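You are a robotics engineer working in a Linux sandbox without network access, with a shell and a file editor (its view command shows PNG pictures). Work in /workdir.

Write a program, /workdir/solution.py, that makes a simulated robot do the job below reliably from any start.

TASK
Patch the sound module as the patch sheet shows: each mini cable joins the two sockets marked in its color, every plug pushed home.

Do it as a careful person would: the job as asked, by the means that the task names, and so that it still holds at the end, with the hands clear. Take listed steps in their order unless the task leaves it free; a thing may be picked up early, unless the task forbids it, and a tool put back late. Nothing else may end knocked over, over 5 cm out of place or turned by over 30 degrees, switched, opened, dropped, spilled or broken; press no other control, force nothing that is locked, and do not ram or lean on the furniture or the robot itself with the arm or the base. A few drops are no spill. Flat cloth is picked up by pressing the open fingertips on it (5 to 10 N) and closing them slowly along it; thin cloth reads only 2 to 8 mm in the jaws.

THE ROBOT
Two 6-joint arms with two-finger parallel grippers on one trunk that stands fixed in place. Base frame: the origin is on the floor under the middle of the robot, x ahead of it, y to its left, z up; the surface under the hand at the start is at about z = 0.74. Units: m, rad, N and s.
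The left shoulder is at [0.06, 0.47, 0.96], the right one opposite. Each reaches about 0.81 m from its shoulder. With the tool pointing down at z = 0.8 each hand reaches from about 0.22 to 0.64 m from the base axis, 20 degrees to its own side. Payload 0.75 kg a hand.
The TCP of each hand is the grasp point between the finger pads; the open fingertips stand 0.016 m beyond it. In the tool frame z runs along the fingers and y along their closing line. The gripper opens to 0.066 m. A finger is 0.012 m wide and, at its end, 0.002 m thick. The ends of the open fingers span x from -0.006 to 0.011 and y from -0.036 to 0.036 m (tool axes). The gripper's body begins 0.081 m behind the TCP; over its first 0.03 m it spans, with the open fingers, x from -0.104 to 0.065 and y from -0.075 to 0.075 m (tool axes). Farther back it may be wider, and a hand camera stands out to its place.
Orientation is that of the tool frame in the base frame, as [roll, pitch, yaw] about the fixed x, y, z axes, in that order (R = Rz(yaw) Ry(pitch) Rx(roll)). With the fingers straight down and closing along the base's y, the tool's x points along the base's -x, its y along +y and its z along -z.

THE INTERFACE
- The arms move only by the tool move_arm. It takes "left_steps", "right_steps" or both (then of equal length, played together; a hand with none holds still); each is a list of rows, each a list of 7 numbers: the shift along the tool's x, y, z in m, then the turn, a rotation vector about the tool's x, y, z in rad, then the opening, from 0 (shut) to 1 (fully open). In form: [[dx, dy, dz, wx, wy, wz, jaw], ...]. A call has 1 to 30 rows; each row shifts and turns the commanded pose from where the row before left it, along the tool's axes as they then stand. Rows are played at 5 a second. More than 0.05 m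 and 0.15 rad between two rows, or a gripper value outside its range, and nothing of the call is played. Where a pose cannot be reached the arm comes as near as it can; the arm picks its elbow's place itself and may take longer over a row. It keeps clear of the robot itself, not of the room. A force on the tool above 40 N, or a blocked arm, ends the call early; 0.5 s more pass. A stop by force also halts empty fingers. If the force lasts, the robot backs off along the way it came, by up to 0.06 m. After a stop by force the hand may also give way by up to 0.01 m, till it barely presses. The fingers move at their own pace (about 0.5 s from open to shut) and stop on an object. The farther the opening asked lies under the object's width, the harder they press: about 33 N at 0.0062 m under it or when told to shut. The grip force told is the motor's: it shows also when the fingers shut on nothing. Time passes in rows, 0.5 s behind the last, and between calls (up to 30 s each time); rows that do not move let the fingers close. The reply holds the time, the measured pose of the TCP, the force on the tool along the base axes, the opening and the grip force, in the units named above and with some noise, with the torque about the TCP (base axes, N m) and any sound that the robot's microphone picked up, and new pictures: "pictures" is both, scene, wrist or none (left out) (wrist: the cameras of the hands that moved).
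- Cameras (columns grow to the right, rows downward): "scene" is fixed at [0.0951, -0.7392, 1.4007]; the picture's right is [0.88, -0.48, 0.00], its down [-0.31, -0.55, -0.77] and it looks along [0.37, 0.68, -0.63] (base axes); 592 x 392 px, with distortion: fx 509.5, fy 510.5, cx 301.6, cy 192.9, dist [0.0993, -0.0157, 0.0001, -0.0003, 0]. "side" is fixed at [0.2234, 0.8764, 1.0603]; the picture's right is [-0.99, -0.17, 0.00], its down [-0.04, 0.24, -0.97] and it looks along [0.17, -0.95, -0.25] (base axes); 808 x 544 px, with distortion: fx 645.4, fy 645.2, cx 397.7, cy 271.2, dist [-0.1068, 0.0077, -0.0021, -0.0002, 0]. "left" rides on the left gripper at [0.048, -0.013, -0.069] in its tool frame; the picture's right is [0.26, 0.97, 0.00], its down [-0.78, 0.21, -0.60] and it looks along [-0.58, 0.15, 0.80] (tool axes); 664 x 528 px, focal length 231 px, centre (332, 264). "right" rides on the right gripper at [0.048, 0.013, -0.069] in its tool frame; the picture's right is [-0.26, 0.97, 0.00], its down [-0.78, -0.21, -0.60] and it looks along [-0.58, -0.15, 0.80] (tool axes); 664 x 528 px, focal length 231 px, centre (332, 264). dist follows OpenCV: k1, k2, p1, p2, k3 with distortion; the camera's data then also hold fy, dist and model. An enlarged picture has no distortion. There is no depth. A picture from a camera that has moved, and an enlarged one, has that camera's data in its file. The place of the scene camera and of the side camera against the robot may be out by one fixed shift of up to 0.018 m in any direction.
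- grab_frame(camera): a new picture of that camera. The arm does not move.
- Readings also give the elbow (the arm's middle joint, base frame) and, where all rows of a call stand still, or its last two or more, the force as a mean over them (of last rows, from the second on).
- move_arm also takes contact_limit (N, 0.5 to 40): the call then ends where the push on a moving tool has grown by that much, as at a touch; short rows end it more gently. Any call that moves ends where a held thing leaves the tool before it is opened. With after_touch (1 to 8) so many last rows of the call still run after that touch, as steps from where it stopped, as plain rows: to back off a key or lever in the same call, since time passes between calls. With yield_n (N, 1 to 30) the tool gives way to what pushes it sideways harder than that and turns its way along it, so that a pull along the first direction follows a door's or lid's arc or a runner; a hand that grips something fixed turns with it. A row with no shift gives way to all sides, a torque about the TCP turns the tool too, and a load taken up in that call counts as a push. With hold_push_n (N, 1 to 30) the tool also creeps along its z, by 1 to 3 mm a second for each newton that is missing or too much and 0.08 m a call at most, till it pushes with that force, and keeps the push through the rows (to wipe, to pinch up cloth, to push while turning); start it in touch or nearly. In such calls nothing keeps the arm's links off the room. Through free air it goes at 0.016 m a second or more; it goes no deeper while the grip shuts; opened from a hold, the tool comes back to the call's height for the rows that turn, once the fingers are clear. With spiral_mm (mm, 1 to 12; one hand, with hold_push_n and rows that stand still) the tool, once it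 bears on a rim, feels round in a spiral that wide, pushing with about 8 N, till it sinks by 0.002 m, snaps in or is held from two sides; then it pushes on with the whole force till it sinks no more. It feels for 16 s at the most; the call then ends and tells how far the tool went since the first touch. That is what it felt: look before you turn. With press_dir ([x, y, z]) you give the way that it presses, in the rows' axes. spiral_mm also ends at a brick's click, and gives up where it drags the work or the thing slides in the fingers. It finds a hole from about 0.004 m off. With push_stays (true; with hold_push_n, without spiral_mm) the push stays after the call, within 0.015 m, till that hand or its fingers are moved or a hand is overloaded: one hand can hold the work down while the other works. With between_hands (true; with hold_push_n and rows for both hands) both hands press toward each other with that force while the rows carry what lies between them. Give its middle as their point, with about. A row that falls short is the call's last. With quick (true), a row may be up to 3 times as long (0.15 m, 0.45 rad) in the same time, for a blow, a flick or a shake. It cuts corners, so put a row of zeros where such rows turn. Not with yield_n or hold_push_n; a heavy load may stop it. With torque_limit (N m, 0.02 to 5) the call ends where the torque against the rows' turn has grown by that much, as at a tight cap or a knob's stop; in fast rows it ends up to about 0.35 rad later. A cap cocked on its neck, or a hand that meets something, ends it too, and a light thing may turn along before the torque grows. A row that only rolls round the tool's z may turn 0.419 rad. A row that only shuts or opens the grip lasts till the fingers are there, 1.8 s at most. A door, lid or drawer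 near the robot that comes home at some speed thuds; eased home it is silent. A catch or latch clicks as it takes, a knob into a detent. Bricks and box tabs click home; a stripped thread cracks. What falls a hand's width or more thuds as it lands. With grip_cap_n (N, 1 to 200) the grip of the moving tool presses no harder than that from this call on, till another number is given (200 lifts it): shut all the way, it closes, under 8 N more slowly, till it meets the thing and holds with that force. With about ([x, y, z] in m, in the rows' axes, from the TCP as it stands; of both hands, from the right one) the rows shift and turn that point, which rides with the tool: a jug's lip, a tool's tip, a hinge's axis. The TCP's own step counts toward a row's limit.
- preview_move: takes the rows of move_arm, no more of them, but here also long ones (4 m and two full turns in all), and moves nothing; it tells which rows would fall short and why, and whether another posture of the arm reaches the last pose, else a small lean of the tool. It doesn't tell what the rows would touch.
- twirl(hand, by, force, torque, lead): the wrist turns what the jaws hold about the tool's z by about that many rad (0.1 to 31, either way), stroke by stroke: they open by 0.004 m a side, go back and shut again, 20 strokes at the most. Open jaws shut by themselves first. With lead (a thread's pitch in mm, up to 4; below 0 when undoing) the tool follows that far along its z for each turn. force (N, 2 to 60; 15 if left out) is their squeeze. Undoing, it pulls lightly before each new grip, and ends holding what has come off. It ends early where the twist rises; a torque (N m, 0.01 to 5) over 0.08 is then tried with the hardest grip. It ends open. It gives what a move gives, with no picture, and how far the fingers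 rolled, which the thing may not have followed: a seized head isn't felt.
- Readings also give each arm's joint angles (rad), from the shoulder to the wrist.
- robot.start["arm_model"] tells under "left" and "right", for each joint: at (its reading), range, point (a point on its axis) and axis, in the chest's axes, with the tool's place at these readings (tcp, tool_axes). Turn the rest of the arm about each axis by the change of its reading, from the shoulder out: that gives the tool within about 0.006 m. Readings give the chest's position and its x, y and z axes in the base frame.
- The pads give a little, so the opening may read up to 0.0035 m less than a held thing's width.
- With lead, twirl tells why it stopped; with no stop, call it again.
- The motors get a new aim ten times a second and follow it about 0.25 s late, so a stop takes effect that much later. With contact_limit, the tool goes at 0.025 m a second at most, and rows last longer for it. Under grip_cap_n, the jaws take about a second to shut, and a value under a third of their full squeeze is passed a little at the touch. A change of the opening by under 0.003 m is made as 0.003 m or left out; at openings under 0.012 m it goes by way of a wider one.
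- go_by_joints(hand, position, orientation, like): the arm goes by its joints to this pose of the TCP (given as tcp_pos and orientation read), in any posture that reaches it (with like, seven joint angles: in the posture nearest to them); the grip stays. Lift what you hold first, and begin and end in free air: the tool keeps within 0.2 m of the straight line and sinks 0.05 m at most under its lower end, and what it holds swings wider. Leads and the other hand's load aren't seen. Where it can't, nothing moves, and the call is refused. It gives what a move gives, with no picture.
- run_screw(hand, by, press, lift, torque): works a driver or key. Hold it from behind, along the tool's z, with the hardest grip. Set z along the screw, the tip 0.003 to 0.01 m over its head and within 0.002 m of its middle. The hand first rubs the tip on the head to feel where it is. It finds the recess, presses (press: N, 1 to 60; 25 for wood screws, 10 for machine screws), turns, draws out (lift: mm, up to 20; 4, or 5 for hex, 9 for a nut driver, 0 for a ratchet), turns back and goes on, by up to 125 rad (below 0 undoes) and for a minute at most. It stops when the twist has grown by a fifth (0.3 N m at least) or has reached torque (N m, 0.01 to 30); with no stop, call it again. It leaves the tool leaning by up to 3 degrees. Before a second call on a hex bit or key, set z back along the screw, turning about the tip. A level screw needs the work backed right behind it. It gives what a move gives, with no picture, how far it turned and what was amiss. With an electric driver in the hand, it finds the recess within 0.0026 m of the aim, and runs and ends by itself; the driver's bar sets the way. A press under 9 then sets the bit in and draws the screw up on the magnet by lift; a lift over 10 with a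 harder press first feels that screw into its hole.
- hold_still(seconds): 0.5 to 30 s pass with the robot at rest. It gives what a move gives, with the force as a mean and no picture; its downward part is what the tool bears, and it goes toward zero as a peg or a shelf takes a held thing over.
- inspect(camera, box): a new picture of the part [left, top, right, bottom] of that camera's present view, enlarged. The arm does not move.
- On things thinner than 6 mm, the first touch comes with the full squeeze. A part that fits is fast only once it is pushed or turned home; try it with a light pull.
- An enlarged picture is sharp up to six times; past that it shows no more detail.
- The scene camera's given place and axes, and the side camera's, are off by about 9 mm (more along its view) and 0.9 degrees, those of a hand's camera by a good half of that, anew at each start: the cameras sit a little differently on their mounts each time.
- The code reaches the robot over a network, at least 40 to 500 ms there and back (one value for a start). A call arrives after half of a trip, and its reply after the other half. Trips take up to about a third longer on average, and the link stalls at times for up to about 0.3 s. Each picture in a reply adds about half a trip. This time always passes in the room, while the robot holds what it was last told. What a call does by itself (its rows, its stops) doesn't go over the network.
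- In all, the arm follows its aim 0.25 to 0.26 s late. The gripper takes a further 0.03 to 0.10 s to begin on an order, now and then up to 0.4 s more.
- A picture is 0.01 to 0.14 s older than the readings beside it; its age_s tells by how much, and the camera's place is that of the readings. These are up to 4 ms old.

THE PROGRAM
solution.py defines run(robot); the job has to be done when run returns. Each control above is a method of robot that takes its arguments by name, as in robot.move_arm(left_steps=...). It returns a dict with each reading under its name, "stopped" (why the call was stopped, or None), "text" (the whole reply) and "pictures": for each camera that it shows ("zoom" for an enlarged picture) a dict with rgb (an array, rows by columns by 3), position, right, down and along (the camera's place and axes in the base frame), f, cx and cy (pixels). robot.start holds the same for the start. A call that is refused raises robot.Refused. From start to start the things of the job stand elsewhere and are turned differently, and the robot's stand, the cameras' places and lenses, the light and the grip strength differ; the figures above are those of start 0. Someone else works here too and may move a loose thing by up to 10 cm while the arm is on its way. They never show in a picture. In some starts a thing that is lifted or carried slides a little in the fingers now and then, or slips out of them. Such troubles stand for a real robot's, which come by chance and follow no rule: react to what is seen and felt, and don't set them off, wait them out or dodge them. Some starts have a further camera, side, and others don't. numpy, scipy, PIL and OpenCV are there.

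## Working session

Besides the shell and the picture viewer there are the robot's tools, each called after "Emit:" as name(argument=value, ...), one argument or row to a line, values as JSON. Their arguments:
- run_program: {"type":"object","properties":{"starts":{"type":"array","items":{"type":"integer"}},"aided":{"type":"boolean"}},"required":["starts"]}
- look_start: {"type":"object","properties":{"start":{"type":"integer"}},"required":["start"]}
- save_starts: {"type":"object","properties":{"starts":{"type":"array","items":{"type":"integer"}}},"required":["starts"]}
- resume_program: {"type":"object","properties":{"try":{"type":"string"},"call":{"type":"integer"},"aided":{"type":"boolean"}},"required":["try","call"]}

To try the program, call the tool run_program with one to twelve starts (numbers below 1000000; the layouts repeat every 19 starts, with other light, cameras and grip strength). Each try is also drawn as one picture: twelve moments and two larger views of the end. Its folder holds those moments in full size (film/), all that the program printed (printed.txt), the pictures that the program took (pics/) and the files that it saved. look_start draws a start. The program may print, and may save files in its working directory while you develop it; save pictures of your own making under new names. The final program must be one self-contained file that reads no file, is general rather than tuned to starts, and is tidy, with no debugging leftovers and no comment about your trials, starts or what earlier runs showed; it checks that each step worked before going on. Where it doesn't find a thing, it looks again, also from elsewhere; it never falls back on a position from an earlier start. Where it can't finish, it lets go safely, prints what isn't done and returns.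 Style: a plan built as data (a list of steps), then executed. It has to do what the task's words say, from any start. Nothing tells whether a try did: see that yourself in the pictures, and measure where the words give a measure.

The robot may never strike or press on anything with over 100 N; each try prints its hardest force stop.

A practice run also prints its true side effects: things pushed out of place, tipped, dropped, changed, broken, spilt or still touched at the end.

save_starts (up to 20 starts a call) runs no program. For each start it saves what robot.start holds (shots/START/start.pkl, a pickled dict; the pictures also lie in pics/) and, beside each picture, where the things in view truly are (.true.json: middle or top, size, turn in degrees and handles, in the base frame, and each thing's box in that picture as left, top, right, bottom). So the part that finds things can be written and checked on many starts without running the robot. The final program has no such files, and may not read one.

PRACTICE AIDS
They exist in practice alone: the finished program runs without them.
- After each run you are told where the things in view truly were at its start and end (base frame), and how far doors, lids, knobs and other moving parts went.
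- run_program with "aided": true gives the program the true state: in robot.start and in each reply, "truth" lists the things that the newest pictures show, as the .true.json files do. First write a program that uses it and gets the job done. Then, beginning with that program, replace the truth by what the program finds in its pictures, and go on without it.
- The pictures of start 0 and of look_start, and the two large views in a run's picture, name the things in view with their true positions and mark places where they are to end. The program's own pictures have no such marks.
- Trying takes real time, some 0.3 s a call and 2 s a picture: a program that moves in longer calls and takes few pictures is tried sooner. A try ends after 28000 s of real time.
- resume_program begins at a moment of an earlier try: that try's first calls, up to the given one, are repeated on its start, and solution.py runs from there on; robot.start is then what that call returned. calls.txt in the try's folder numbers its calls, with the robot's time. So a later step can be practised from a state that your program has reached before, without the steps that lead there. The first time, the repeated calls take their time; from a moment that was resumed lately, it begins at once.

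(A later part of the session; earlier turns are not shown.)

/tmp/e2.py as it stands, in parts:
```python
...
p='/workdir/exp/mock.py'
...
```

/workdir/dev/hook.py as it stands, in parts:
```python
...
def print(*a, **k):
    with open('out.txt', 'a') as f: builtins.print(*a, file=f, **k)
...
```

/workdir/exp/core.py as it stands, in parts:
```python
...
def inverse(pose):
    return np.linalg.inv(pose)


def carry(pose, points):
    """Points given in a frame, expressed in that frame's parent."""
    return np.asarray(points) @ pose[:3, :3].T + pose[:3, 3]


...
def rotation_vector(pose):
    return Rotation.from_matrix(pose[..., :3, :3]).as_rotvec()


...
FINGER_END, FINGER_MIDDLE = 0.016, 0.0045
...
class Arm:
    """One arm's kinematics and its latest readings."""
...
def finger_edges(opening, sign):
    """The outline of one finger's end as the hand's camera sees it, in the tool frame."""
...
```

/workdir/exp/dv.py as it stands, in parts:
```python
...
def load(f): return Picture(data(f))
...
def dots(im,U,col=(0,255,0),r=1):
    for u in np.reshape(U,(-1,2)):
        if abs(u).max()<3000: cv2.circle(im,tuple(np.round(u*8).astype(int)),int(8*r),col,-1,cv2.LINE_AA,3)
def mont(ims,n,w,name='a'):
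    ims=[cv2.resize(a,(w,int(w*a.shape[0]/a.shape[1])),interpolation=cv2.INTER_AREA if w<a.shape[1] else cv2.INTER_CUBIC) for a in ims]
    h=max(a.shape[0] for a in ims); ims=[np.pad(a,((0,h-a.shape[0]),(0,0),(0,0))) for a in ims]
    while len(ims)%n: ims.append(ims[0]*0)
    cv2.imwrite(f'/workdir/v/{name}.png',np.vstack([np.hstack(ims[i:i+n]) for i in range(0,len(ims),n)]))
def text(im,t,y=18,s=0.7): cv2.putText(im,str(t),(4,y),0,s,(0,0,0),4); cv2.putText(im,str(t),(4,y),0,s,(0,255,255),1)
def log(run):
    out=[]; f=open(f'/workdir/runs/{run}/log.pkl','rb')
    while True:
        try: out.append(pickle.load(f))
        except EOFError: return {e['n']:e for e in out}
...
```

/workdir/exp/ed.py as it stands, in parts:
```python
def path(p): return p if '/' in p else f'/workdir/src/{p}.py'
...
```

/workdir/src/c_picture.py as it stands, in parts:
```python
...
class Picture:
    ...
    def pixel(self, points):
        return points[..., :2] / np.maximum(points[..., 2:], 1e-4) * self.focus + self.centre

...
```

```bash
cd /workdir; cat src/h_survey.py; cat src/e_plug.py
```

```text
# ------------------------------------------------------------- finding things

def levelled(camera, board, slope=0.0):
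    """A board's pose in the base frame, with the tilt error of the camera's pose taken out."""
    seen = camera @ board
    up = seen[:3, :3] @ (np.sin(slope), 0, np.cos(slope))
    return shift(camera[:3, 3]) @ frame(aligning(up, Z)) @ shift(-camera[:3, 3]) @ seen


# How a plug is searched for: how far it may be turned in its expected plane and tilted out of it, how much nearer
# it may be than that plane, and the least merit that convinces.
Search = collections.namedtuple("Search", "swing tilt scales merit")
LYING_ANYWHERE, LYING_NEAR = Search(np.pi, 0.12, (1, 1.2), 0.8), Search(36 * DEG, 0.04, (0.85, 1, 1.18), 0.74)
HANGING_ANYWHERE = Search(72 * DEG, 0.5, (0.5, 0.64, 0.8, 1, 1.25, 1.55), 0.76)
HANGING_NEAR = Search(36 * DEG, 0.4, (0.85, 1, 1.18), 0.84)


def plugs_in(picture, colour, plane, spread, search):
    """Plugs of a colour in a picture, as frames in the base frame, the most convincing first."""
    likeness, plane = picture.likeness(colour), inverse(picture.pose) @ plane
    fits = [fit_plug(picture, likeness, plug, view_ranges(plug, 0.2 * length(plug[:3, 3]), search.tilt))
            for plug in spot_plugs(picture, likeness, plane, spread, search.swing, search.scales)]
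    plugs_in.last = fits  # DEV
    least = max([search.merit] + [merit - 0.2 for _, merit in fits])
    return [picture.pose @ plug for plug, merit in sorted(fits, key=lambda fit: -fit[1]) if merit > least]


class Survey:
    """Finds the module, the sheet and the loose cables with the hands' cameras."""

    def __init__(self, rig):
        self.rig, self.world, self.arms = rig, rig.world, rig.arms
        self.lying = {}

    def view(self, arm, target, distance, pitch=0.0):
        """Joints that point the hand at a target from a distance, near the wished pitch."""
        turns, tilts, rolls, ways = combinations(np.arange(-90, 91, 15) * DEG, np.arange(-15, 46, 7.5) * DEG,
                                                 np.arange(-90, 91, 30) * DEG, distance * np.array([1, 1.2, 1.45]))
        poses = frame(attitude(turns, pitch + tilts, rolls), target) @ shift(np.outer(-ways, Z) - 0.02 * X)
        wished = attitude(0, pitch)
        costs = 3 * length(poses[:, :3, 2] - wished[:, 2]) + length(poses[:, :3, 0] - wished[:, 0]) + 2 * ways / distance
        return self.rig.cheapest(arm, poses, costs, "a view", room=0.06)

    def find_module(self):
        """Find the panel from above, and see where each camera sits on its hand."""
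        guess, panels, unseen = shift((0.43, 0, PANEL_Z)), [], list(self.arms)
        for pitch, x in ((8, 0.32), (-5, 0.3), (25, 0.34), (15, 0.26)):
            self.rig.route({arm: arm.solve(frame(attitude(0, pitch * DEG), (x, 0.13 * arm.side, 1.1)))[0]
                            for arm in self.arms})
            for arm in self.arms:
                picture = self.rig.look(arm)
                mount = find_mount([picture, arm.lens], arm.mount, arm.opening) if arm in unseen else None
                if mount is not None:
                    arm.mount = mount
                    unseen.remove(arm)
                camera = arm.pose @ arm.mount
                panel = PANEL.find(picture, inverse(camera) @ guess, 0.17)
                if panel is not None:
                    panels.append(levelled(camera, panel))
            if len(panels) >= 2 and not unseen:
                break
        if unseen or not panels or np.ptp(panels, axis=0)[:3, 3].max() > 0.06:
            raise Trouble("the module was not seen clearly")
        self.world.place_panel(panels)

    def read_sheet(self):
        """Find the sheet behind the module and read which sockets each colour joins."""
        guess = frame(about(Y, -SHEET_SLOPE), self.world.panel[:3, 3] + (0.22, 0, 0.135))
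        self.world.sheet = guess @ shift(0.04 * Z)
        for arm in sorted(self.arms, key=lambda arm: -arm.side * guess[1, 3]) * 2:
            other = self.rig.other(arm)
            self.rig.route({arm: self.view(arm, guess[:3, 3], 0.36, 60 * DEG), other: other.home})
            picture = self.rig.look(arm, guess[:3, 3] - 0.02 * Z, 0.46)
            sheet = SHEET.find(picture, inverse(picture.pose) @ guess, 0.13)
            if sheet is None:
                continue
            guess = levelled(picture.pose, sheet, SHEET_SLOPE)
            guess[2, 3] = TABLE_Z - SHEET_FOOT * np.sin(SHEET_SLOPE)
            self.world.sheet = guess
            discs = picture.pixel(carry(sheet, SHEET.dots[:, None] + 0.004 * about(Z, np.arange(6))[..., 0]))
            if not (picture.shows(discs) & picture.clear(discs)).all():
                continue
            shares = {colour: sample(picture.likeness(colour), discs).mean(1) for colour in COLOURS}
            wiring = {colour: [socket for socket, part in zip(SOCKETS, share) if part > 0.6]
                      for colour, share in shares.items() if share.max() > 0.6}
            if wiring and all(len(sockets) == 2 for sockets in wiring.values()):
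                self.world.wiring = wiring
                return
        raise Trouble("the patch sheet could not be read")

    def places(self):
        """Places to search: beside the module first, then all around it and on it."""
        return [carry(self.world.panel, (x, y, TABLE_Z - PANEL_Z))
                for x, y in ((-0.05, 0.3), (-0.05, -0.3), (-0.15, 0.2), (-0.15, -0.2), (-0.15, 0), (0.08, 0.27),
                             (0.08, -0.27), (-0.14, 0.42), (-0.14, -0.42), (0.03, 0.45), (0.03, -0.45), (0, 0.08), (0, -0.08))]

    def note_plugs(self, picture, colour, place, spread):
        """The loose plugs of a colour that lie around a place; remembers where they are."""
        plugs, eye = plugs_in(picture, colour, shift([*place[:2], TABLE_Z + 0.008]), spread, LYING_ANYWHERE), picture.pose[:3, 3]
        for socket in set(self.world.wiring[colour]) & set(self.world.entered):
            standing = self.world.socket(socket) + 0.015 * Z
            plugs = [plug for plug in plugs if length(np.cross(unit(on_axis(plug, PLUG_MIDDLE) - eye), standing - eye)) > 0.025]
        if plugs:
            self.lying[colour] = np.mean([on_axis(plug, PLUG_MIDDLE) for plug in plugs[:2]], 0)
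        return plugs[:2]

    def find_cables(self):
        """Look at the table on both sides of the module and note where the plugs lie."""
        places = dict(zip(self.arms, self.places()))
        self.rig.route({arm: self.view(arm, place, 0.3, 5 * DEG) for arm, place in places.items()})
        for arm, place in places.items():
            picture = self.rig.look(arm, place, 0.46)
            for colour in self.world.wiring:
                self.note_plugs(picture, colour, place, 0.24)

    def search(self, colour):
        """Look for a cable where it fell or last lay, then all around; yields pictures and the plugs in them."""
        known = [self.rig.dropped.pop(colour, None), self.lying.get(colour)]
        for place in [place for place in known if place is not None] + self.places():
            place = np.array([*place[:2], TABLE_Z])
            arm = min(self.arms, key=lambda arm: length(place - arm.shoulder))
            other = self.rig.other(arm)
            arm.jaw, other.jaw, arm.grip, other.grip = 1.0, 1.0, None, None
            self.rig.route({arm: self.view(arm, place, 0.22 if self.world.over_module(place, 0.03) else 0.15), other: other.home})
            picture = self.rig.look(arm, place, 0.26)
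            plugs = self.note_plugs(picture, colour, place, 0.16)
            if plugs:
                yield picture, plugs

# --------------------------------------------------------------------- plugs
# A plug's frame has its origin at the pin's tip and its z along the pin, away from the cable.

PIN, BARREL_END, PLUG_END = 0.014, 0.040, 0.050
PIN_RADIUS, BARREL_RADIUS = 0.00175, 0.0055
PLUG_MIDDLE = 0.027


def plug_frame(point, axis, back=0.0):
    """The frame of a plug whose axis passes through point, so far back from its tip."""
    return frame(aligning(Z, axis), point + back * axis)


def on_axis(plug, back):
    return plug[:3, 3] - np.multiply.outer(back, plug[:3, 2])


def near_rim(plug, eye):
    """The point of the barrel's front rim that is nearest to the eye."""
    middle = on_axis(plug, PIN)
    return middle + BARREL_RADIUS * np.cross(plug[:3, 2], unit(np.cross(eye - middle, plug[:3, 2])))


def plug_radius(back):
    return np.interp(back, (0, 0.0025, PIN, PIN + 1e-6, BARREL_END, BARREL_END + 1e-6, PLUG_END, PLUG_END + 1e-6),
                     (0.001, PIN_RADIUS, PIN_RADIUS, BARREL_RADIUS, BARREL_RADIUS, 0.0045, 0.0028, PIN_RADIUS))


# Points of a plug's outline: how far back they lie, their angle round the axis from its near side, which way is
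# outward (aside, ahead), and whether the plug's colour ends there.
BACKS, ROUND, ASIDE, AHEAD, COLOURED = np.transpose(
    [(back, sign * angle * DEG, sign * aside, ahead, coloured) for backs, angles, aside, ahead, coloured in (
        ([PIN + 2e-6], [25, 45, 62], 0, 1, 1),  # the front rim, against what is behind it
        ([PIN + 2e-6], [25, 45, 62], 0, 1, 0),  # its near arc, where the front face shows
        ([*np.linspace(0.0155, 0.0385, 9), 0.042, 0.045, 0.048], [90], 1, 0, 1),  # barrel and cone
        ([BARREL_END], [20, 45, 70], 0, -1, 0),  # the rear rim
        ([0.0035, 0.0065, 0.0095], [90], 1, 0, 0),  # the pin
        ([0.0012], [90], 1, 0.3, 0), ([0], [15, 45], 0, 1, 0))  # its tip
     for back in backs for angle in angles for sign in (-1, 1)])
RADII = plug_radius(BACKS)
WITHIN = np.r_[6:12, 6:len(BACKS)]  # the points within which the colour is looked for: the front face may be dark


def outline_pixels(picture, tips, axes):
    """The outline of a plug, or of each of a stack, and steps of a millimetre outward from it."""
    tips, axes = tips[..., None, :], axes[..., None, :]
    side = unit(np.cross(axes, tips))
    near, middles = np.cross(axes, side), tips - BACKS[:, None] * axes
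    far_arc = (AHEAD == 1) & ((COLOURED > 0) | (BACKS == 0)) & ((middles * axes).sum(-1) < 0)
    nearness = np.where(ASIDE, (RADII / abs((tips * near).sum(-1))).clip(0, 1), np.cos(ROUND) * np.where(far_arc, -1, 1))
    points = middles + RADII[:, None] * (np.sin(ROUND)[:, None] * side + nearness[..., None] * near)
    seen = picture.pixel(points)
    outward = unit(picture.pixel(points + 0.001 * (ASIDE[:, None] * side + AHEAD[:, None] * axes)) - seen)
    return seen, outward * 0.001 * picture.focus / length(middles)[..., None]


def contrast(picture, pixels, steps):
    """How unlike the picture is a step before and a step behind each pixel."""
    before, behind = sample(picture.smooth, pixels - steps), sample(picture.smooth, pixels + steps)
    return np.sqrt(2 * abs(before - behind).sum(-1) / (before + behind).sum(-1)).clip(0, 0.8)


def plug_merits(picture, likeness, tips, axes):
    """How well each of a stack of plugs agrees with the picture's edges and colours; about 1 for a true one."""
    seen, outward = outline_pixels(picture, tips, axes)
    pixel = 1 / np.median(length(outward))
    edges = sum(contrast(picture, seen, step * outward) for step in (max(0.12, 0.6 * pixel), max(0.4, 1.2 * pixel)))
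    gate = sample(likeness, seen - 2 * outward)[..., WITHIN] - sample(likeness, seen + 1.2 * outward)
    merits = np.where(COLOURED, 0.7 * gate + edges * (0.4 + 0.55 * gate.clip(0)), 0.65 * edges)
    return np.where(picture.shows(seen) & picture.clear(seen), merits, 0.4 + 0.45 * COLOURED).mean(-1)


def varied(plug, shifts, tilts):
    """Tips and axes of a plug whose middle is shifted and whose axis is tilted by these vectors."""
    axes = unit(plug[:3, 2] + tilts)
    return on_axis(plug, PLUG_MIDDLE) + shifts + PLUG_MIDDLE * axes, axes


def search_plug(picture, likeness, plug, ranges):
    """The plug near a guess that agrees best with the picture, found by differential evolution, and its merit.

    ranges are three vectors by which the guess may be shifted and two by which it may be tilted.
    """
    def placed(tries):
        return varied(plug, tries[..., :3] @ ranges[:3], tries[..., 3:] @ ranges[3:])

    def merits(tries):
        return plug_merits(picture, likeness, *placed(tries)) - 0.03 * length(tries) ** 2

    chance, crowd = np.random.default_rng(0), 100
    tries = chance.uniform(-1, 1, (8 * crowd, 5))
    scores = merits(tries)
    tries, scores = tries[np.argsort(-scores)[:crowd]], np.sort(scores)[::-1][:crowd]
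    for _ in range(36):
        a, b, leader = chance.integers([[crowd], [crowd], [crowd // 6]], size=(3, crowd))
        rivals = tries + chance.uniform(0.3, 0.9, (crowd, 1)) * (tries[np.argsort(-scores)[leader]] - tries + tries[a] - tries[b])
        rival_scores = merits(rivals)
        tries, scores = np.where((rival_scores > scores)[:, None], rivals, tries), np.maximum(rival_scores, scores)
    return plug_frame(*placed(tries[scores.argmax()])), scores.max()


def find_tip(picture, plug):
    """The pixel of the middle of the pin's tip, from its chamfered outline; None unless that is plain to see."""
    axis, side = plug[:3, 2], unit(np.cross(plug[:3, 2], plug[:3, 3]))
    near = np.cross(axis, side)
    backs, signs = combinations(np.array([0.0004, 0.001, 0.0016, 0.0022, 0.003]), (-1, 1))
    points = np.vstack([on_axis(plug, backs) + np.outer(signs * plug_radius(backs), side),
                        plug[:3, 3] + np.outer((-0.0005, 0, 0.0005), side) + 0.0009 * np.sign(plug[:3, 3] @ axis) * near])
    steps = 0.0003 * np.vstack([np.outer(signs, side) + 0.3 * axis, [axis] * 3])
    onward, aside = np.linspace(-0.0016, 0.0016, 17), np.linspace(-0.0008, 0.0008, 9)
    points = points + np.outer(onward, axis)[:, None, None] + np.outer(aside, side)[:, None]
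    scores = contrast(picture, picture.pixel(points), picture.pixel(points + steps) - picture.pixel(points)).clip(0, 0.6).mean(2)
    (onward,), (strength,) = peaks(scores.max(1)[None], onward)
    (aside,), _ = peaks(scores.max(0)[None], aside)
    seen = picture.pixel(plug[:3, 3] + onward * axis + aside * side)
    return seen if strength > 0.35 and abs(onward) < 0.0013 and picture.shows(seen, 3) else None


def refined(picture, plug, whole):
    """A plug that is nearly right, pulled onto the edges nearest to its outline; whole means that its tip shows."""
    def placed(step):
        return varied(plug, 0.0015 * step[:3], 0.03 * plug[:3, :2] @ step[3:])

    step, offsets = np.zeros(5), np.linspace(-1, 1, 21)
    for _ in range(2):
        seen, outward = outline_pixels(picture, *placed(step))
        scale, outward = length(outward).mean(), unit(outward)
        span, noise = max(0.6 * scale, 2), 0.25 + 0.05 * scale
        lines = seen[:, None] + outward[:, None] * span * offsets[:, None]
        offset, strength = peaks(contrast(picture, lines, outward[:, None] * max(0.05 * scale, 0.7)) * (1 - 0.3 * offsets ** 2), offsets)
        found = seen + outward * (offset * span)[:, None]
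        usable = picture.shows(seen, 3) & picture.clear(seen) & (strength > 0.15) & (BACKS > (0.002 if whole else 0.008))
        tip = find_tip(picture, plug_frame(*placed(step))) if whole and scale > 2 else None

        def misses(step):
            across = ((outline_pixels(picture, *placed(step))[0] - found) * outward).sum(1)
            return np.r_[across / noise, (0, 0) if tip is None else (picture.pixel(placed(step)[0]) - tip) / noise, step]

        for width in (4, 2.5, 1.5):
            miss = misses(step)
            slopes = np.transpose([100 * (misses(step + nudge) - miss) for nudge in np.eye(5) / 100])
            pull = slopes.T * np.r_[usable * (0.12 + 0.18 * COLOURED) / (1 + (miss[:-7] / width) ** 2) ** 2, 0.6, 0.6, np.ones(5)]
            step = step - np.linalg.solve(pull @ slopes, pull @ miss)
    refined.last = tip  # DEV
    return plug_frame(*placed(step))


def softened(picture, likeness, plug):
    """A colour's likeness, blurred to suit a plug's distance. Deep shade may be of any colour."""
    shade = 0.5 * np.clip((45 - picture.level) / 20, 0, 1)
    return blur(np.maximum(likeness, shade), 0.0005 * picture.focus / length(plug[:3, 3]))


def fit_plug(picture, likeness, plug, ranges, whole=True):
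    """A plug's frame in the camera and its merit, searched for around a guess."""
    plug, merit = search_plug(picture, softened(picture, likeness, plug), plug, ranges)
    fit_plug.rough = plug  # DEV
    return refined(picture, plug, whole), merit


def view_ranges(plug, depth, tilt):
    """Search ranges for a plug whose place in the picture is known better than its depth and its tilt."""
    sight = unit(on_axis(plug, PLUG_MIDDLE))
    side = unit(np.cross(plug[:3, 2], sight))
    return np.array([0.003 * side, 0.007 * np.cross(side, sight), depth * sight, 0.25 * side, tilt * np.cross(side, plug[:3, 2])])


@functools.cache
def plug_template(angle, cell):
    """Weights that reward a plug's colour on its body and punish it around; centred on its middle."""
    half = int(0.034 / cell) + 1
    x, y = (np.indices((6 * half + 3,) * 2) - (3 * half + 1)) * cell / 3
    back = PLUG_MIDDLE - x * np.cos(angle) - y * np.sin(angle)
    aside = abs(y * np.cos(angle) - x * np.sin(angle))
    body = (back > PIN) & (back < 0.058) & (aside < plug_radius(back))
    around = (back > 0.005) & (back < 0.058) & (aside < 0.0095) & ((back < PIN - 0.001) | (aside > plug_radius(back) + 0.001))
    weights = (body / body.sum() - around / around.sum()).astype(np.float32)
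    return 9 * cv2.resize(weights, (2 * half + 1,) * 2, interpolation=cv2.INTER_AREA)


def spot_plugs(picture, likeness, plane, spread, swing, scales):
    """Rough frames of plug-shaped patches in a plane, the likeliest first.

    They lie within spread of the plane's origin and point within swing of its x.
    """
    cell = 0.0014
    axis = np.arange(-spread - 0.035, spread + 0.035, cell)
    x, y = np.meshgrid(axis, axis, indexing="ij")
    points = carry(plane, np.stack([x, y, 0 * x], -1))
    pixels = picture.pixel(points)
    soft = blur(likeness, max(0.3, 0.4 * cell * picture.focus / length(plane[:3, 3])))
    flat = sample(soft, pixels) * picture.shows(pixels) * (np.hypot(x, y) < spread + 0.035)
    rows, columns = np.nonzero(blur(flat, 2) > 0.55)
    if not len(rows):
        return []
    window = np.s_[max(0, rows.min() - 25):rows.max() + 25, max(0, columns.min() - 25):columns.max() + 25]
    flat, points = flat[window], points[window]
    angles = np.arange(-swing, swing + 0.01, 12 * DEG)
    kinds = list(itertools.product(angles, scales))
    scores = np.array([cv2.filter2D(flat, -1, plug_template(angle, cell / scale)) for angle, scale in kinds])
    best = scores.max(0)
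    tops = np.argwhere((best == cv2.dilate(best, np.ones((13, 13)))) & (best > 0.33))
    plugs = []
    for i, j in tops[np.argsort(-best[tuple(tops.T)])[:4]]:
        angle, scale = kinds[scores[:, i, j].argmax()]
        plugs.append(plug_frame(points[i, j] / scale, plane[:3, :3] @ about(Z, angle)[:, 0], PLUG_MIDDLE))
    return plugs
```

```bash
cd /workdir; cat exp/dv.py; cat > exp/t90.py <<'E'
import sys, glob, pickle
sys.path.insert(0,'exp')
from core import *
np.set_printoptions(precision=1, suppress=True, linewidth=190)
import re
for d in sorted(glob.glob('runs/03[0-3]_start*')):
    try:
        f=open(d+'/log.pkl','rb')
    except Exception: continue
    for _ in range(8): e=pickle.load(f)
    st=pickle.load(open(d+'/start.pkl','rb'))
    out=[]
    for a in e['arms']:
        given=Arm(a['name'],st).mount
        m=a['mount']
        # fingertip middle in true camera vs given
        tip=np.array([FINGER_MIDDLE,0,FINGER_END])
        dlt=carry(given@inverse(m),tip)-tip
        out.append(f"{a['name'][0]} pos{(m-given)[:3,3]*1e3} rot{np.degrees(rotation_vector(m@inverse(given)))} tip{dlt*1e3}")
    print(d[5:],*out)
E
python3 exp/t90.py
```

```text
import sys; sys.path.insert(0,'/workdir/exp')
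from core import *; import json,glob,pickle,time
np.set_printoptions(precision=4, suppress=True, linewidth=170)
def data(f):
    d=json.load(open(f[:-4]+'.json')); d['rgb']=cv2.imread(f)[:,:,::-1].copy(); return d
def load(f): return Picture(data(f))
def pics(run): return [f for f in sorted(glob.glob(f'/workdir/runs/{run}/pics/*.png')) if '/000_' not in f]
def dots(im,U,col=(0,255,0),r=1):
    for u in np.reshape(U,(-1,2)):
        if abs(u).max()<3000: cv2.circle(im,tuple(np.round(u*8).astype(int)),int(8*r),col,-1,cv2.LINE_AA,3)
def mont(ims,n,w,name='a'):
    ims=[cv2.resize(a,(w,int(w*a.shape[0]/a.shape[1])),interpolation=cv2.INTER_AREA if w<a.shape[1] else cv2.INTER_CUBIC) for a in ims]
    h=max(a.shape[0] for a in ims); ims=[np.pad(a,((0,h-a.shape[0]),(0,0),(0,0))) for a in ims]
    while len(ims)%n: ims.append(ims[0]*0)
    cv2.imwrite(f'/workdir/v/{name}.png',np.vstack([np.hstack(ims[i:i+n]) for i in range(0,len(ims),n)]))
def text(im,t,y=18,s=0.7): cv2.putText(im,str(t),(4,y),0,s,(0,0,0),4); cv2.putText(im,str(t),(4,y),0,s,(0,255,255),1)
def log(run):
    out=[]; f=open(f'/workdir/runs/{run}/log.pkl','rb')
    while True:
        try: out.append(pickle.load(f))
        except EOFError: return {e['n']:e for e in out}
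def drawplug(im,p,plug,col=(0,255,0),r=1.5):
    dots(im,p.pixel(plug_outline(plug)[0]),col,r); dots(im,p.pixel(plug[:3,3]),(255,255,0),2)
class O: pass
def shots(run):
    """(n, entry, file) for each picture call of a run"""
    L=log(run); own=[e for n,e in sorted(L.items()) if e['name'] in('inspect','grab_frame')]; F=pics(run)
    return [(e['n'],e,f) for e,f in zip(own[::-1],F[::-1])][::-1]
def seen(e,f):
    a=O(); vars(a).update([a for a in e['arms'] if a['name']==e['kw']['camera']][0]); p=load(f); p.pose=a.pose@a.mount
    if a.grip: g=O(); vars(g).update(a.grip); a.grip=g
    for sign in [-a.side] if a.grip else [-1,1]: p.hide(carry(inverse(a.mount),finger_corners(a.opening,sign)))
    return a,p
def ang(g): return np.degrees(np.arctan2(g[:2,2],g[2,2])).round(1)
def shots(run):
    L=log(run); own=[e for n,e in sorted(L.items()) if e['name'] in('inspect','grab_frame')]; F=[f for f in pics(run)]
    return [(e['n'],e,f) for e,f in zip(own[::-1],F[::-1])][::-1]
030_start24 l pos[ 2.1  1.1 -2.6] rot[ 0.6  0.1 -0.4] tip[-2.3 -0.5  2.4] r pos[ 2.1 -0.6  4.2] rot[-0.6 -0.   0. ] tip[-2.1 -0.2 -4.3]
030_start25 l pos[ 3.5 -2.2  1.3] rot[ 0.8 -0.  -0.4] tip[-3.6  3.1 -1.5] r pos[ 2.6 -6.1  0.8] rot[ 0.   0.3 -0.1] tip[-3.   6.  -1.1]
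030_start26 l pos[ 3.6 -0.4 -8.5] rot[ 0.5 -0.2 -0.2] tip[-3.3  1.   8.5] r pos[ 2.  -0.6 -5.3] rot[-0.7 -0.2  0.3] tip[-1.7 -0.4  5.3]
030_start27 l pos[-6.1 -0.4 -8.1] rot[ 0.3 -0.2  0. ] tip[6.5 0.8 8.2] r pos[-5.8  0.7  3.6] rot[-0.6 -0.5 -0. ] tip[ 6.6 -1.6 -3.4]
030_start28 l pos[-1.9 -1.3  7.5] rot[ 0.5  0.  -0.1] tip[ 1.8  1.9 -7.7] r pos[ 3.1  2.2 -2.2] rot[-0.8 -0.2  0.4] tip[-3.  -3.1  2.1]
030_start29 l pos[-3.5  4.8  7.5] rot[-0.2 -0.2  1. ] tip[ 3.9 -4.4 -7.4] r pos[-5.8 -2.   6.6] rot[-0.8 -0.3  0.4] tip[ 6.2  1.2 -6.6]
030_start30 l pos[-1.9  9.7  3. ] rot[ 0.3  0.  -0.7] tip[ 1.8 -9.8 -3. ] r pos[-1.5 -4.1 -1. ] rot[-0.5 -0.2 -0.1] tip[1.8 3.3 1.1]
030_start31 l pos[-7.7  0.4  7.4] rot[ 0.9 -0.2 -0.2] tip[ 7.9  0.7 -7.5] r pos[ 1.7 -1.7  1.1] rot[-0.7 -0.   0.1] tip[-1.7  0.7 -1.2]
030_start32 l pos[-1.7  1.8  6.6] rot[0.1 0.  0.5] tip[ 1.8 -1.3 -6.6] r pos[ 2.2 -0.1  0.8] rot[-0.8 -0.   0.3] tip[-2.3 -0.8 -1. ]
030_start33 l pos[  5.1  -5.4 -10.5] rot[ 0.8 -0.2 -0.5] tip[-5.   6.2 10.4] r pos[-1.3  0.2  2.1] rot[-1.  -0.3  0.5] tip[ 1.6 -1.2 -2.1]
030_start34 l pos[-1.3  3.1  1.3] rot[ 0.4 -0.2  0. ] tip[ 1.5 -2.4 -1.3] r pos[ 0.2 -3.9 -0.7] rot[-0.5  0.   0.4] tip[-0.2  3.4  0.6]
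030_start35 l pos[-4.3  1.6  5.9] rot[ 0.7 -0.1 -0.1] tip[ 4.4 -0.7 -6. ] r pos[ 6.   3.3 -1.8] rot[-0.8 -0.1  0.5] tip[-6.  -4.   1.6]
031_start36 l pos[-6.1  2.7  9.7] rot[ 0.6 -0.3 -0.1] tip[ 6.5 -2.  -9.6] r pos[ 5.9 -0.6 -6.5] rot[-0.6  0.1  0.7] tip[-6.3  0.3  6.3]
031_start37 l pos[-4.6 -2.1  5.2] rot[ 0.3 -0.2  0.2] tip[ 4.9  2.6 -5.2] r pos[3.2 1.4 4.7] rot[-0.7  0.1  0.5] tip[-3.5 -2.  -5. ]
031_start38 l pos[ 5.6 -2.4 -5.1] rot[ 1.   0.  -0.8] tip[-5.8  3.3  4.8] r pos[ 0.1 -5.3  0. ] rot[-0.3 -0.2  0.2] tip[0.1 5.  0.1]
031_start39 l pos[ 1.8  8.8 -2.6] rot[-0.4 -0.   0.3] tip[-1.7 -9.2  2.6] r pos[-2.2 -3.2  1.9] rot[-0.5 -0.3 -0. ] tip[ 2.7  2.4 -1.7]
031_start40 l pos[-0.6 -3.3 -2. ] rot[ 0.9 -0.2 -0.9] tip[0.6 4.  1.9] r pos[-5.7 -3.9  7.6] rot[-0.8 -0.2 -0.1] tip[ 6.1  2.8 -7.5]
031_start41 l pos[ 6.6 -4.  -5.5] rot[ 1.1  0.  -0.8] tip[-7.   5.   5.2] r pos[ 7.3 -3.9 -6.5] rot[-0.2  0.1  0.2] tip[-7.4  3.7  6.4]
031_start42 l pos[ 3.2  0.6 -1.9] rot[ 0.4  0.  -0.3] tip[-3.3 -0.2  1.8] r pos[ 4.5 -0.9 -1.2] rot[-0.5  0.1  0.1] tip[-4.6  0.2  1. ]
031_start43 l pos[3.9 0.7 2.3] rot[ 0.4  0.1 -0.1] tip[-4.1 -0.2 -2.5] r pos[ 5.2 -1.6 -5.9] rot[-0.4 -0.   0.2] tip[-5.3  1.2  5.8]
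031_start44 l pos[-3.8  1.3  0.6] rot[ 0.8 -0.3 -0.4] tip[ 4.2 -0.5 -0.6] r pos[1.  4.7 1.9] rot[-0.6  0.   0.2] tip[-1.1 -5.4 -2.1]
031_start45 l pos[-4.3  0.5  1.2] rot[ 0.7 -0.  -0.2] tip[ 4.3  0.3 -1.3] r pos[-0.3  0.3 -3.4] rot[-0.4 -0.2  0.4] tip[ 0.5 -0.6  3.5]
031_start46 l pos[-1.6  2.   4.3] rot[ 0.6 -0.  -0.1] tip[ 1.5 -1.3 -4.4] r pos[-2.5 -6.6  0.5] rot[ 0.1 -0.2 -0.3] tip[ 2.8  6.5 -0.4]
031_start47 l pos[-3.1 -3.1 -0.2] rot[ 0.8 -0.2 -0.6] tip[3.2 3.8 0.1] r pos[-2.8  2.8  7.5] rot[-0.7 -0.2  0.5] tip[ 3.  -3.3 -7.5]
032_start1000 l pos[ 2.2 -5.4 -2.7] rot[ 0.7 -0.  -0.3] tip[-2.2  6.2  2.5] r pos[-3.   1.8  0.6] rot[-0.5 -0.2  0.2] tip[ 3.2 -2.4 -0.7]
032_start1001 l pos[-0.4 -3.9 -2.4] rot[ 0.5 -0.1 -0.4] tip[0.5 4.5 2.3] r pos[0.4 0.1 0.7] rot[-0.6 -0.1  0.2] tip[-0.3 -0.8 -0.7]
032_start1002 l pos[ 0.7 -1.8  2.1] rot[ 0.8  0.  -0.5] tip[-0.9  2.5 -2.3] r pos[ 6.1 -0.9 -4.2] rot[-0.6  0.1  0.4] tip[-6.4  0.3  4. ]
032_start1003 l pos[2.8 1.8 2.1] rot[ 0.6  0.1 -0.6] tip[-3.1 -1.4 -2.4] r pos[ 3.   6.9 -2.3] rot[-1.1 -0.1  1. ] tip[-3.2 -7.7  2. ]
032_start1004 l pos[ 4.8 -4.1 -7. ] rot[ 0.5 -0.1 -0.3] tip[-4.8  4.6  7. ] r pos[-0.4  0.3  0. ] rot[-0.4 -0.3  0. ] tip[ 0.8 -0.9  0.1]
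032_start1005 l pos[-4.7 -6.5  0.1] rot[ 0.7 -0.1 -0.7] tip[ 4.6  7.1 -0.2] r pos[-2.1  2.5  6.2] rot[-0.7  0.1  0.1] tip[ 1.9 -3.3 -6.4]
032_start1006 l pos[-1.9  2.  -1.8] rot[ 0.5 -0.3 -0.1] tip[ 2.4 -1.3  2. ] r pos[ 5.3 -2.  -0.8] rot[-0.6  0.3  0.5] tip[-5.9  1.5  0.4]
032_start1007 l pos[ 3.5  7.3 -6.6] rot[-0.   0.2 -0. ] tip[-3.8 -7.4  6.5] r pos[ 0.5 -3.   1.7] rot[-0.8 -0.1  0.5] tip[-0.5  2.2 -1.7]
032_start1008 l pos[-2.   2.6  2.7] rot[ 0.7 -0.2 -0.5] tip[ 2.2 -2.  -2.7] r pos[-3.  -0.2  0.9] rot[-0.5 -0.3  0.2] tip[ 3.4 -0.4 -0.7]
032_start1009 l pos[2.7 6.6 2. ] rot[ 0.6  0.1 -0.7] tip[-2.9 -6.3 -2.2] r pos[ 3.7  0.9 -2.5] rot[-1.1  0.1  0.8] tip[-4.  -2.   2.2]
032_start1010 l pos[ 2.5 -3.1  0.7] rot[ 0.9  0.1 -0.7] tip[-2.8  3.8 -1. ] r pos[-3.6 -4.   5.4] rot[-0.8 -0.3  0.1] tip[ 4.   3.  -5.4]
032_start1029 l pos[-0.1  0.6 -6.6] rot[ 0.4 -0.3 -0. ] tip[ 0.5 -0.1  6.7] r pos[ 1.1 -2.4  0.4] rot[-0.3 -0.   0.1] tip[-1.1  2.1 -0.4]
033_start48 l pos[-0.6  2.3 -1.8] rot[ 0.4 -0.1 -0.3] tip[ 0.7 -2.   1.8] r pos[ 4.9  2.1 -0.6] rot[-0.3  0.2 -0.1] tip[-5.2 -2.6  0.4]
033_start49 l pos[ 0.7 -1.8 -3.4] rot[ 0.6 -0.2 -0.5] tip[-0.5  2.3  3.4] r pos[-8.9 -8.7  8. ] rot[-0.3 -0.1  0.2] tip[ 9.1  8.4 -8. ]
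033_start50 l pos[ 4.  -0.5  0.3] rot[ 1.1  0.  -0.8] tip[-4.3  1.5 -0.6] r pos[-1.6 -4.4 -0.1] rot[-0.2 -0.1  0.2] tip[1.8 4.2 0.2]
033_start51 l pos[2.8 4.9 2.2] rot[ 0.3  0.2 -0.1] tip[-3.1 -4.5 -2.4] r pos[ 6.5  0.1 -6. ] rot[-0.4  0.2  0.2] tip[-6.8 -0.5  5.8]
033_start52 l pos[ 1.5  0.6 -3.8] rot[ 0.5  0.  -0.6] tip[-1.7 -0.3  3.7] r pos[ 6.8  5.2 -8.2] rot[-0.7  0.   0.7] tip[-7.1 -5.8  8. ]
033_start53 l pos[-2.8 -3.4 -1. ] rot[ 0.4 -0.2 -0.1] tip[3.  3.9 1.1] r pos[-8.  -1.6  5.8] rot[-0.5 -0.4  0.1] tip[ 8.5  1.  -5.7]
033_start54 l pos[-3.1 -2.2  3. ] rot[ 0.6 -0.4 -0.3] tip[ 3.5  2.9 -2.9] r pos[1.5 0.3 1.1] rot[-0.8  0.1  0.7] tip[-1.8 -0.9 -1.4]
033_start55 l pos[16.9 -1.6 -4.5] rot[-0.4  0.1  0.6] tip[-16.9   1.6   4.5] r pos[ 6.5  0.7 -4.4] rot[-0.9  0.2  0.4] tip[-6.9 -1.7  4.1]
033_start56 l pos[ 1.7  0.  -0.9] rot[ 1.   0.1 -0.7] tip[-2.   0.9  0.6] r pos[-2.6  1.1 -5.9] rot[-0.1 -0.3 -0. ] tip[ 3.2 -1.3  6.2]
033_start57 l pos[-5.3  4.9  1. ] rot[ 0.5 -0.3 -0.3] tip[ 5.7 -4.4 -0.9] r pos[-1.1  0.6  5.2] rot[-0.9 -0.1  0.5] tip[ 1.2 -1.5 -5.3]
033_start58 l pos[ 6.4 -7.1 -8.5] rot[ 0.8  0.1 -0.6] tip[-6.9  7.8  8.1] r pos[ 7.   4.1 -5.7] rot[-0.5  0.1  0.2] tip[-7.2 -4.8  5.5]
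033_start60 l pos[ 6.2 -5.6 -8.2] rot[ 0.9 -0.1 -0.7] tip[-6.2  6.4  8. ] r pos[-4.7 -1.2  9.2] rot[-1.  -0.1  0.4] tip[ 4.7  0.2 -9.3]
```

```bash
cd /workdir; cat src/d_board.py
```

```text
# ------------------------------------------- the panel, the sheet, the fingers

TABLE_Z, PANEL_Z = 0.74, 0.785
SHEET_SLOPE, SHEET_FOOT, SHEET_TOP, SHEET_SIDE = 61 * DEG, -0.204, 0.097, 0.21
# Sockets as (row, column): row 0 is at the front, column 0 on the left.
SOCKETS = [(row, column) for row in range(3) for column in range(6) if row < 2 or column > 3]


def edge(start, end, light, count):
    """Rows of (point, tangent, direction to the light side) along a straight edge."""
    return np.c_[np.linspace(start, end, count), np.tile([*unit(np.subtract(end, start)), *light], (count, 1))]


def edge_pixels(picture, pose, edges):
    """Pixels of edge points, their normals in the picture, and pixels per metre across them."""
    points, tangents, light = edges[:, :3], edges[:, 3:6], edges[:, 6:]
    seen = picture.pixel(carry(pose, points))
    across = unit((picture.pixel(carry(pose, points + 1e-4 * tangents)) - seen)[:, ::-1] * (1, -1))
    scale = ((picture.pixel(carry(pose, points + 1e-4 * light)) - seen) * across).sum(1) * 1e4
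    return seen, across * np.sign(scale)[:, None], abs(scale)


def fit_edges(picture, pose, edges, reaches, stiffness=(1e4,) * 3 + (1e2,) * 3, anchor=None):
    """Pull a rigid model's edges onto the picture's: its pose in the camera, hits and hit rate."""
    offsets = np.linspace(-1, 1, 25)
    for reach in reaches:
        seen, across, scale = edge_pixels(picture, pose, edges)
        shown = picture.shows(seen, 4) & (carry(pose, edges[:, :3])[:, 2] > 0.02) & picture.clear(seen)
        if shown.sum() < 20:
            return pose, 0, 0
        points, seen, across = edges[shown, :3], seen[shown], across[shown]
        span = np.maximum(scale[shown] * reach, 2.5)
        line = seen[:, None] + across[:, None] * np.outer(span, offsets)[..., None]
        light, dark = (sample(picture.level, line + sign * across[:, None]) for sign in (1, -1))
        rise = (light - dark) / light.mean(1, keepdims=True)
        offset, strength = peaks(rise * (1 - 0.4 * offsets ** 2), offsets)
        found, sharp = seen + across * (offset * span)[:, None], strength > 0.08
        for narrowing in 0.7 ** np.arange(6):
            placed = carry(pose, points)
            miss = ((found - picture.pixel(placed)) * across).sum(1)
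            slope = picture.slope(placed, across)
            weight = sharp / (1 + (miss / np.maximum(0.4, 0.5 * span * narrowing)) ** 2) ** 2
            pose = stepped(pose, np.c_[slope, np.cross(placed, slope)], miss, weight, stiffness, anchor)
    hits = sharp & (abs(miss) < 0.8)
    return pose, hits.sum(), np.average(hits, weights=scale[shown].clip(1, 4000))


def stepped(pose, slopes, misses, weights, stiffness, anchor=None):
    """The pose after one least-squares step; a stiffness holds it toward the anchor."""
    drift = np.eye(4) if anchor is None else pose @ inverse(anchor)
    pull = slopes.T * weights
    step = np.linalg.solve(pull @ slopes + np.diag(stiffness),
                           pull @ misses - stiffness * np.r_[drift[:3, 3], rotation_vector(drift)])
    return frame(rotation(step[3:]), step[:3]) @ pose


class Board:
    """A light, flat face with the sockets as dark dots, column lines, headers and a border.

    Its frame has x along the columns, y to the left and z out of the face.
    """

    def __init__(self, pitch, radius, header, back, side):
        self.pitch, self.radius = np.array(pitch), radius
        self.dots = np.array([[(r - 1) * pitch[0], (2.5 - c) * pitch[1], 0] for r, c in SOCKETS])
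        turns = about(Z, np.arange(16) * np.pi / 8)
        edges = [np.c_[dot + radius * turns[..., 0], turns[..., 1], turns[..., 0]] for dot in self.dots]
        front, rear = header + 0.004, back - 0.005
        for sign in (-1, 1):
            for y in np.arange(-2, 3) * pitch[1] + sign * 0.0004:
                edges.append(edge((front, y, 0), (rear, y, 0), sign * Y, 10))
            edges.append(edge((front, sign * side, 0), (rear, sign * side, 0), -sign * Y, 20))
        for y in (np.arange(6) - 2.5) * pitch[1]:
            edges.append(edge((header, y - 0.4 * pitch[1], 0), (header, y + 0.4 * pitch[1], 0), X, 8))
        self.edges = np.vstack(edges + [edge((back, -0.95 * side, 0), (back, 0.95 * side, 0), -X, 30)])

    def dot(self, socket):
        return self.dots[SOCKETS.index(socket)]

    def fit(self, picture, pose):
        return fit_edges(picture, pose, self.edges, (0.003, 0.002, 0.001, 0.001))

    def dark_dots(self, picture, guess, spread):
        """Places in the guessed plane where the picture shows dots of the right size."""
        cell = self.radius / 6
        half = self.pitch * (1.6, 3.1) + spread
        x, y = np.meshgrid(*(np.arange(-h, h, cell / 2) for h in half), indexing="ij")
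        pixels = picture.pixel(carry(guess, np.stack([x, y, 0 * x], -1)))
        flat = np.where(picture.shows(pixels), np.log(sample(picture.level, pixels)), 0)
        flat = blur(cv2.resize(flat, None, fx=0.5, fy=0.5, interpolation=cv2.INTER_AREA), 0.8)
        cells = np.stack(np.indices(flat.shape)[::-1], -1)
        contrast = np.sort([sample(flat, cells + 8.5 * way) - sample(flat, cells + 4 * way)
                            for way in about(Z, np.arange(12) * np.pi / 6)[:, :2, 0]], 0).clip(None, 0.6)
        score = contrast[1] - 0.3 * (contrast[10] - contrast[1]) + 0.1 * contrast.mean(0).clip(0)
        tops = np.argwhere((score == cv2.dilate(score, np.ones((11, 11)))) & (score > 0.04))
        return (tops[np.argsort(-score[tuple(tops.T)])[:40]] + 0.25) * cell - half

    @staticmethod
    def pose_from_dots(picture, guess, dots, pixels):
        pose, dots, across = guess, np.repeat(dots, 2, 0), np.tile(np.eye(2), (len(dots), 1))
        for narrowing in 0.6 ** np.arange(8):
            placed = carry(pose, dots)
            metres = placed[:, 2] / picture.focus
            miss = ((np.repeat(pixels, 2, 0) - picture.pixel(placed)) * across).sum(1) * metres
            slope = picture.slope(placed, across) * metres[:, None]
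            weight = 1 / (1 + (miss / (0.03 * narrowing + 0.001)) ** 2)
            pose = stepped(pose, np.c_[slope, np.cross(placed, slope)], miss, weight, (1e-3,) * 3 + (1e-4,) * 3, guess)
        return pose

    def settle(self, picture, pose, pixels):
        """Fit the board from a rough pose: first to the nearest of the dots at these pixels, then to edges."""
        rays, eye = picture.ray(pixels) @ pose[:3, :3], inverse(pose)[:3, 3]
        gaps = length(self.dots[:, None] - eye + rays * eye[2] / rays[:, 2:])
        near = gaps.min(1, initial=1) < 0.011
        if near.sum() >= 4:
            pose = self.pose_from_dots(picture, pose, self.dots[near], pixels[gaps.argmin(1)[near]])
        return self.fit(picture, pose)

    def find(self, picture, guess, spread, marks=()):
        """The board's pose in the camera's frame, within spread of the guess, or None.

        marks are pairs of a point on the board and the colour that it has.
        """
        places = self.dark_dots(picture, guess, spread)
        pixels = picture.pixel(carry(guess, np.c_[places, np.zeros(len(places))]))
        seen, model = places @ (1, 1j), self.dots[:, :2] @ (1, 1j)
        matches = set()
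        for a, b in itertools.permutations(seen, 2):
            twist = (b - a) / (1j * self.pitch[1])
            if abs(abs(twist) - 1) > 0.25 or abs(np.angle(twist)) > 0.45:
                continue
            for dot in model[abs(model - a) < 1.3 * spread]:
                gaps = abs((a + twist * (model - dot))[:, None] - seen)
                near = gaps.min(1) < 0.005 + 0.05 * abs(model - dot)
                if near.sum() >= 3:
                    matches.add(tuple(np.where(near, gaps.argmin(1), -1)))
        steps = [step for step in (seen[:5, None] - model).ravel() if abs(step) < min(spread, 0.045)]
        starts = [guess @ shift((step.real, step.imag, 0)) for step in [0j] + steps[:5]]
        starts += [self.pose_from_dots(picture, guess, self.dots[match >= 0], pixels[match[match >= 0]])
                   for match in map(np.array, sorted(matches, key=lambda m: m.count(-1))[:4])]
        likeness = {colour: picture.likeness(colour) for _, colour in marks}

        def merit(fit):
            spots = [(picture.pixel(carry(fit[0], [point])), colour) for point, colour in marks]
            shares = [sample(likeness[colour], spot)[0] for spot, colour in spots if picture.shows(spot) & picture.clear(spot)]
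            return fit[1] * fit[2] * (0.3 + np.mean(shares + [0.5]))

        def best_of(starts):
            return max([fit for start in starts for fit in (self.fit(picture, start), self.settle(picture, start, pixels))], key=merit)

        best = best_of(starts)
        # The pattern repeats: where the guess is loose, the neighbouring readings must fit worse.
        for _ in range(4 if spread > 0.02 else 0):
            rival = best_of([best[0] @ shift([*step, 0]) for step in [(0, 1), (0, -1), (1, 0), (-1, 0)] * self.pitch])
            if merit(rival) <= merit(best):
                break
            best = rival
        self.last = best  # DEV
        as_guessed = length(carry(best[0], self.dots) - carry(guess, self.dots)).max() < 0.006
        return best[0] if best[1] >= (70 if spread > 0.02 else 30) and best[2] >= (0.25 if as_guessed else 0.45) else None


PANEL = Board((0.046, 0.048), 0.0061, header=-0.0761, back=0.073, side=0.1485)
SHEET = Board((0.0472, 0.0622), 0.0085, header=-0.0747, back=0.064, side=0.188)


def finger_edges(opening, sign):
    """The outline of one finger's end as the hand's camera sees it, in the tool frame."""
    edges = np.vstack([edge((0.0008, 0, 0.016), (0.0075, 0, 0.016), Z, 10),
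                       edge((-0.0013, 0, 0.014), (-0.0062, 0, -0.014), -X, 12),
                       edge((0.0117, -0.0012, 0.010), (0.0155, 0.0042, -0.006), X + Y, 10)])
    edges[:, 1] += opening / 2
    return edges * np.tile((1, sign, 1), 3)


def finger_corners(opening, sign):
    """Points whose hull is what one finger hides from the hand's camera."""
    corners = np.array([(-0.001, 0, 0.0165), (0.009, 0, 0.0165), (-0.013, 0, -0.052),
                        (0.023, 0.015, -0.038), (0, 0.04, -0.05)])
    return (corners + opening / 2 * Y) * (1, sign, 1)


def find_mount(pictures, mount, opening):
    """The camera's true pose in the tool frame, from where it sees the open fingertips before various backgrounds; or None."""
    edges = np.vstack([finger_edges(opening, sign) for sign in (-1, 1)])
    tool = inverse(mount)
    across = 2.5 * edge_pixels(pictures[0], tool, edges)[1]
    shifts = np.transpose(combinations(*[np.linspace(-0.014, 0.014, 25)] * 3))
    pixels = pictures[0].pixel(carry(tool, edges[:, :3]) + shifts[:, None])
    contrasts = np.log([sample(picture.level, pixels + across) / sample(picture.level, pixels - across) for picture in pictures])
    best = shift(shifts[np.tanh(contrasts / 0.3).sum((0, 2)).argmax()]) @ tool
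    pose, _, rate = max((fit_edges(picture, best, edges, (0.0012, 0.001, 0.001), (1e4,) * 3 + (5e3,) * 3, tool)
                         for picture in pictures), key=lambda fit: fit[2])
    return inverse(pose) if rate > 0.75 else None
```

```bash
cd /workdir; cat > exp/t91.py <<'E'
from dv import *
np.set_printoptions(precision=1, suppress=True, linewidth=190)
A=[]
for d in sorted(glob.glob('runs/03[0-3]_start*')):
    f=open(d+'/log.pkl','rb')
    for _ in range(8): e=pickle.load(f)
    st=pickle.load(open(d+'/start.pkl','rb'))
    for a in e['arms']:
        given=Arm(a['name'],st).mount
        A.append((inverse(given)@a['mount'])[:3,3]*1e3)
A=np.array(A); print(A.mean(0),A.std(0)); print(np.sort(A[:,2])); print(np.sort(A[:,1])); print(np.sort(A[:,0]))
ims=[]
for run,name in (('033_start55','left'),('033_start55','right'),('033_start48','left'),('033_start54','left')):
    st=pickle.load(open(f'runs/{run}/start.pkl','rb')); L=log(run); a=[a for a in L[8]['arms'] if a['name']==name][0]
    arm=Arm(name,st); p=arm.lens
    edges = np.vstack([finger_edges(arm.opening, sign) for sign in (-1, 1)])
    U=p.pixel(carry(inverse(a['mount']),edges[:,:3]))
    x0,y0=200,200; S=4
    im=cv2.resize(p.rgb[y0:y0+200,x0:x0+290,::-1],None,fx=S,fy=S,interpolation=cv2.INTER_CUBIC)
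    dots(im,(U-(x0,y0)+0.5)*S-0.5,(0,255,0),1.5); text(im,run+name); ims.append(im)
mont(ims,2,900)
E
python3 exp/t91.py
```

```text
[-0.3 -0.3 -0.4] [3.2 2.7 5.8]
[-13.6 -12.2 -11.6 -11.4 -11.   -9.3  -9.1  -8.9  -8.9  -8.8  -8.6  -8.6  -7.7  -7.5  -7.4  -6.8  -6.2  -5.4  -5.3  -5.1  -4.6  -4.3  -4.3  -3.9  -3.9  -3.6  -3.4  -3.4  -3.4  -3.4  -3.3
  -3.1  -3.   -2.6  -2.3  -2.2  -1.8  -1.8  -1.7  -1.4  -1.3  -0.8  -0.6  -0.3  -0.1  -0.   -0.    0.    0.1   0.1   0.2   0.2   0.2   0.3   0.4   0.7   0.8   0.9   1.    1.1   1.2   1.5
   1.5   1.7   1.8   2.    2.3   2.3   2.4   2.4   2.9   2.9   3.2   3.5   3.8   3.8   4.6   4.6   4.7   5.    5.7   6.1   6.5   6.5   6.9   7.1   7.3   7.4   8.8   9.    9.5  10.   10.2
  10.4  11.7  12.9]
[-10.7  -5.6  -4.3  -4.3  -4.   -4.   -3.9  -3.4  -3.3  -3.3  -3.1  -2.9  -2.9  -2.9  -2.8  -2.7  -2.6  -2.6  -2.5  -2.5  -2.3  -2.3  -2.3  -2.2  -2.1  -2.1  -1.9  -1.9  -1.8  -1.6  -1.6
  -1.6  -1.5  -1.5  -1.5  -1.4  -1.3  -1.2  -1.2  -1.1  -1.   -0.9  -0.8  -0.8  -0.7  -0.7  -0.6  -0.6  -0.4  -0.4  -0.3  -0.2  -0.    0.1   0.1   0.2   0.2   0.4   0.5   0.7   0.9   0.9
   1.    1.    1.    1.1   1.1   1.2   1.2   1.3   1.6   1.6   1.7   1.7   1.8   1.9   2.    2.    2.1   2.2   2.2   2.2   2.2   2.3   2.6   2.7   2.8   2.9   3.    3.    3.1   3.9   4.1
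   4.6   5.4   9.5]
[-7.5 -6.5 -6.2 -5.7 -5.6 -5.2 -5.2 -4.7 -4.  -3.9 -3.9 -3.8 -3.8 -3.8 -3.8 -3.6 -3.3 -3.3 -3.2 -3.1 -3.  -2.9 -2.9 -2.7 -2.6 -2.5 -2.5 -2.3 -2.3 -2.2 -2.1 -2.1 -2.  -1.9 -1.7 -1.6 -1.6
 -1.5 -1.5 -1.3 -1.1 -1.  -1.  -0.8 -0.7 -0.6 -0.5 -0.1 -0.1 -0.   0.   0.3  0.3  0.4  0.4  0.5  0.5  0.5  0.5  0.5  0.6  0.6  0.6  0.8  0.9  0.9  1.1  1.3  1.4  1.4  1.4  1.6  1.6  1.6
  1.6  1.7  2.   2.1  2.2  2.2  2.5  2.5  2.6  2.8  2.9  3.3  3.4  3.4  3.7  4.3  5.5  5.9  7.   8.   8.9  9. ]
```

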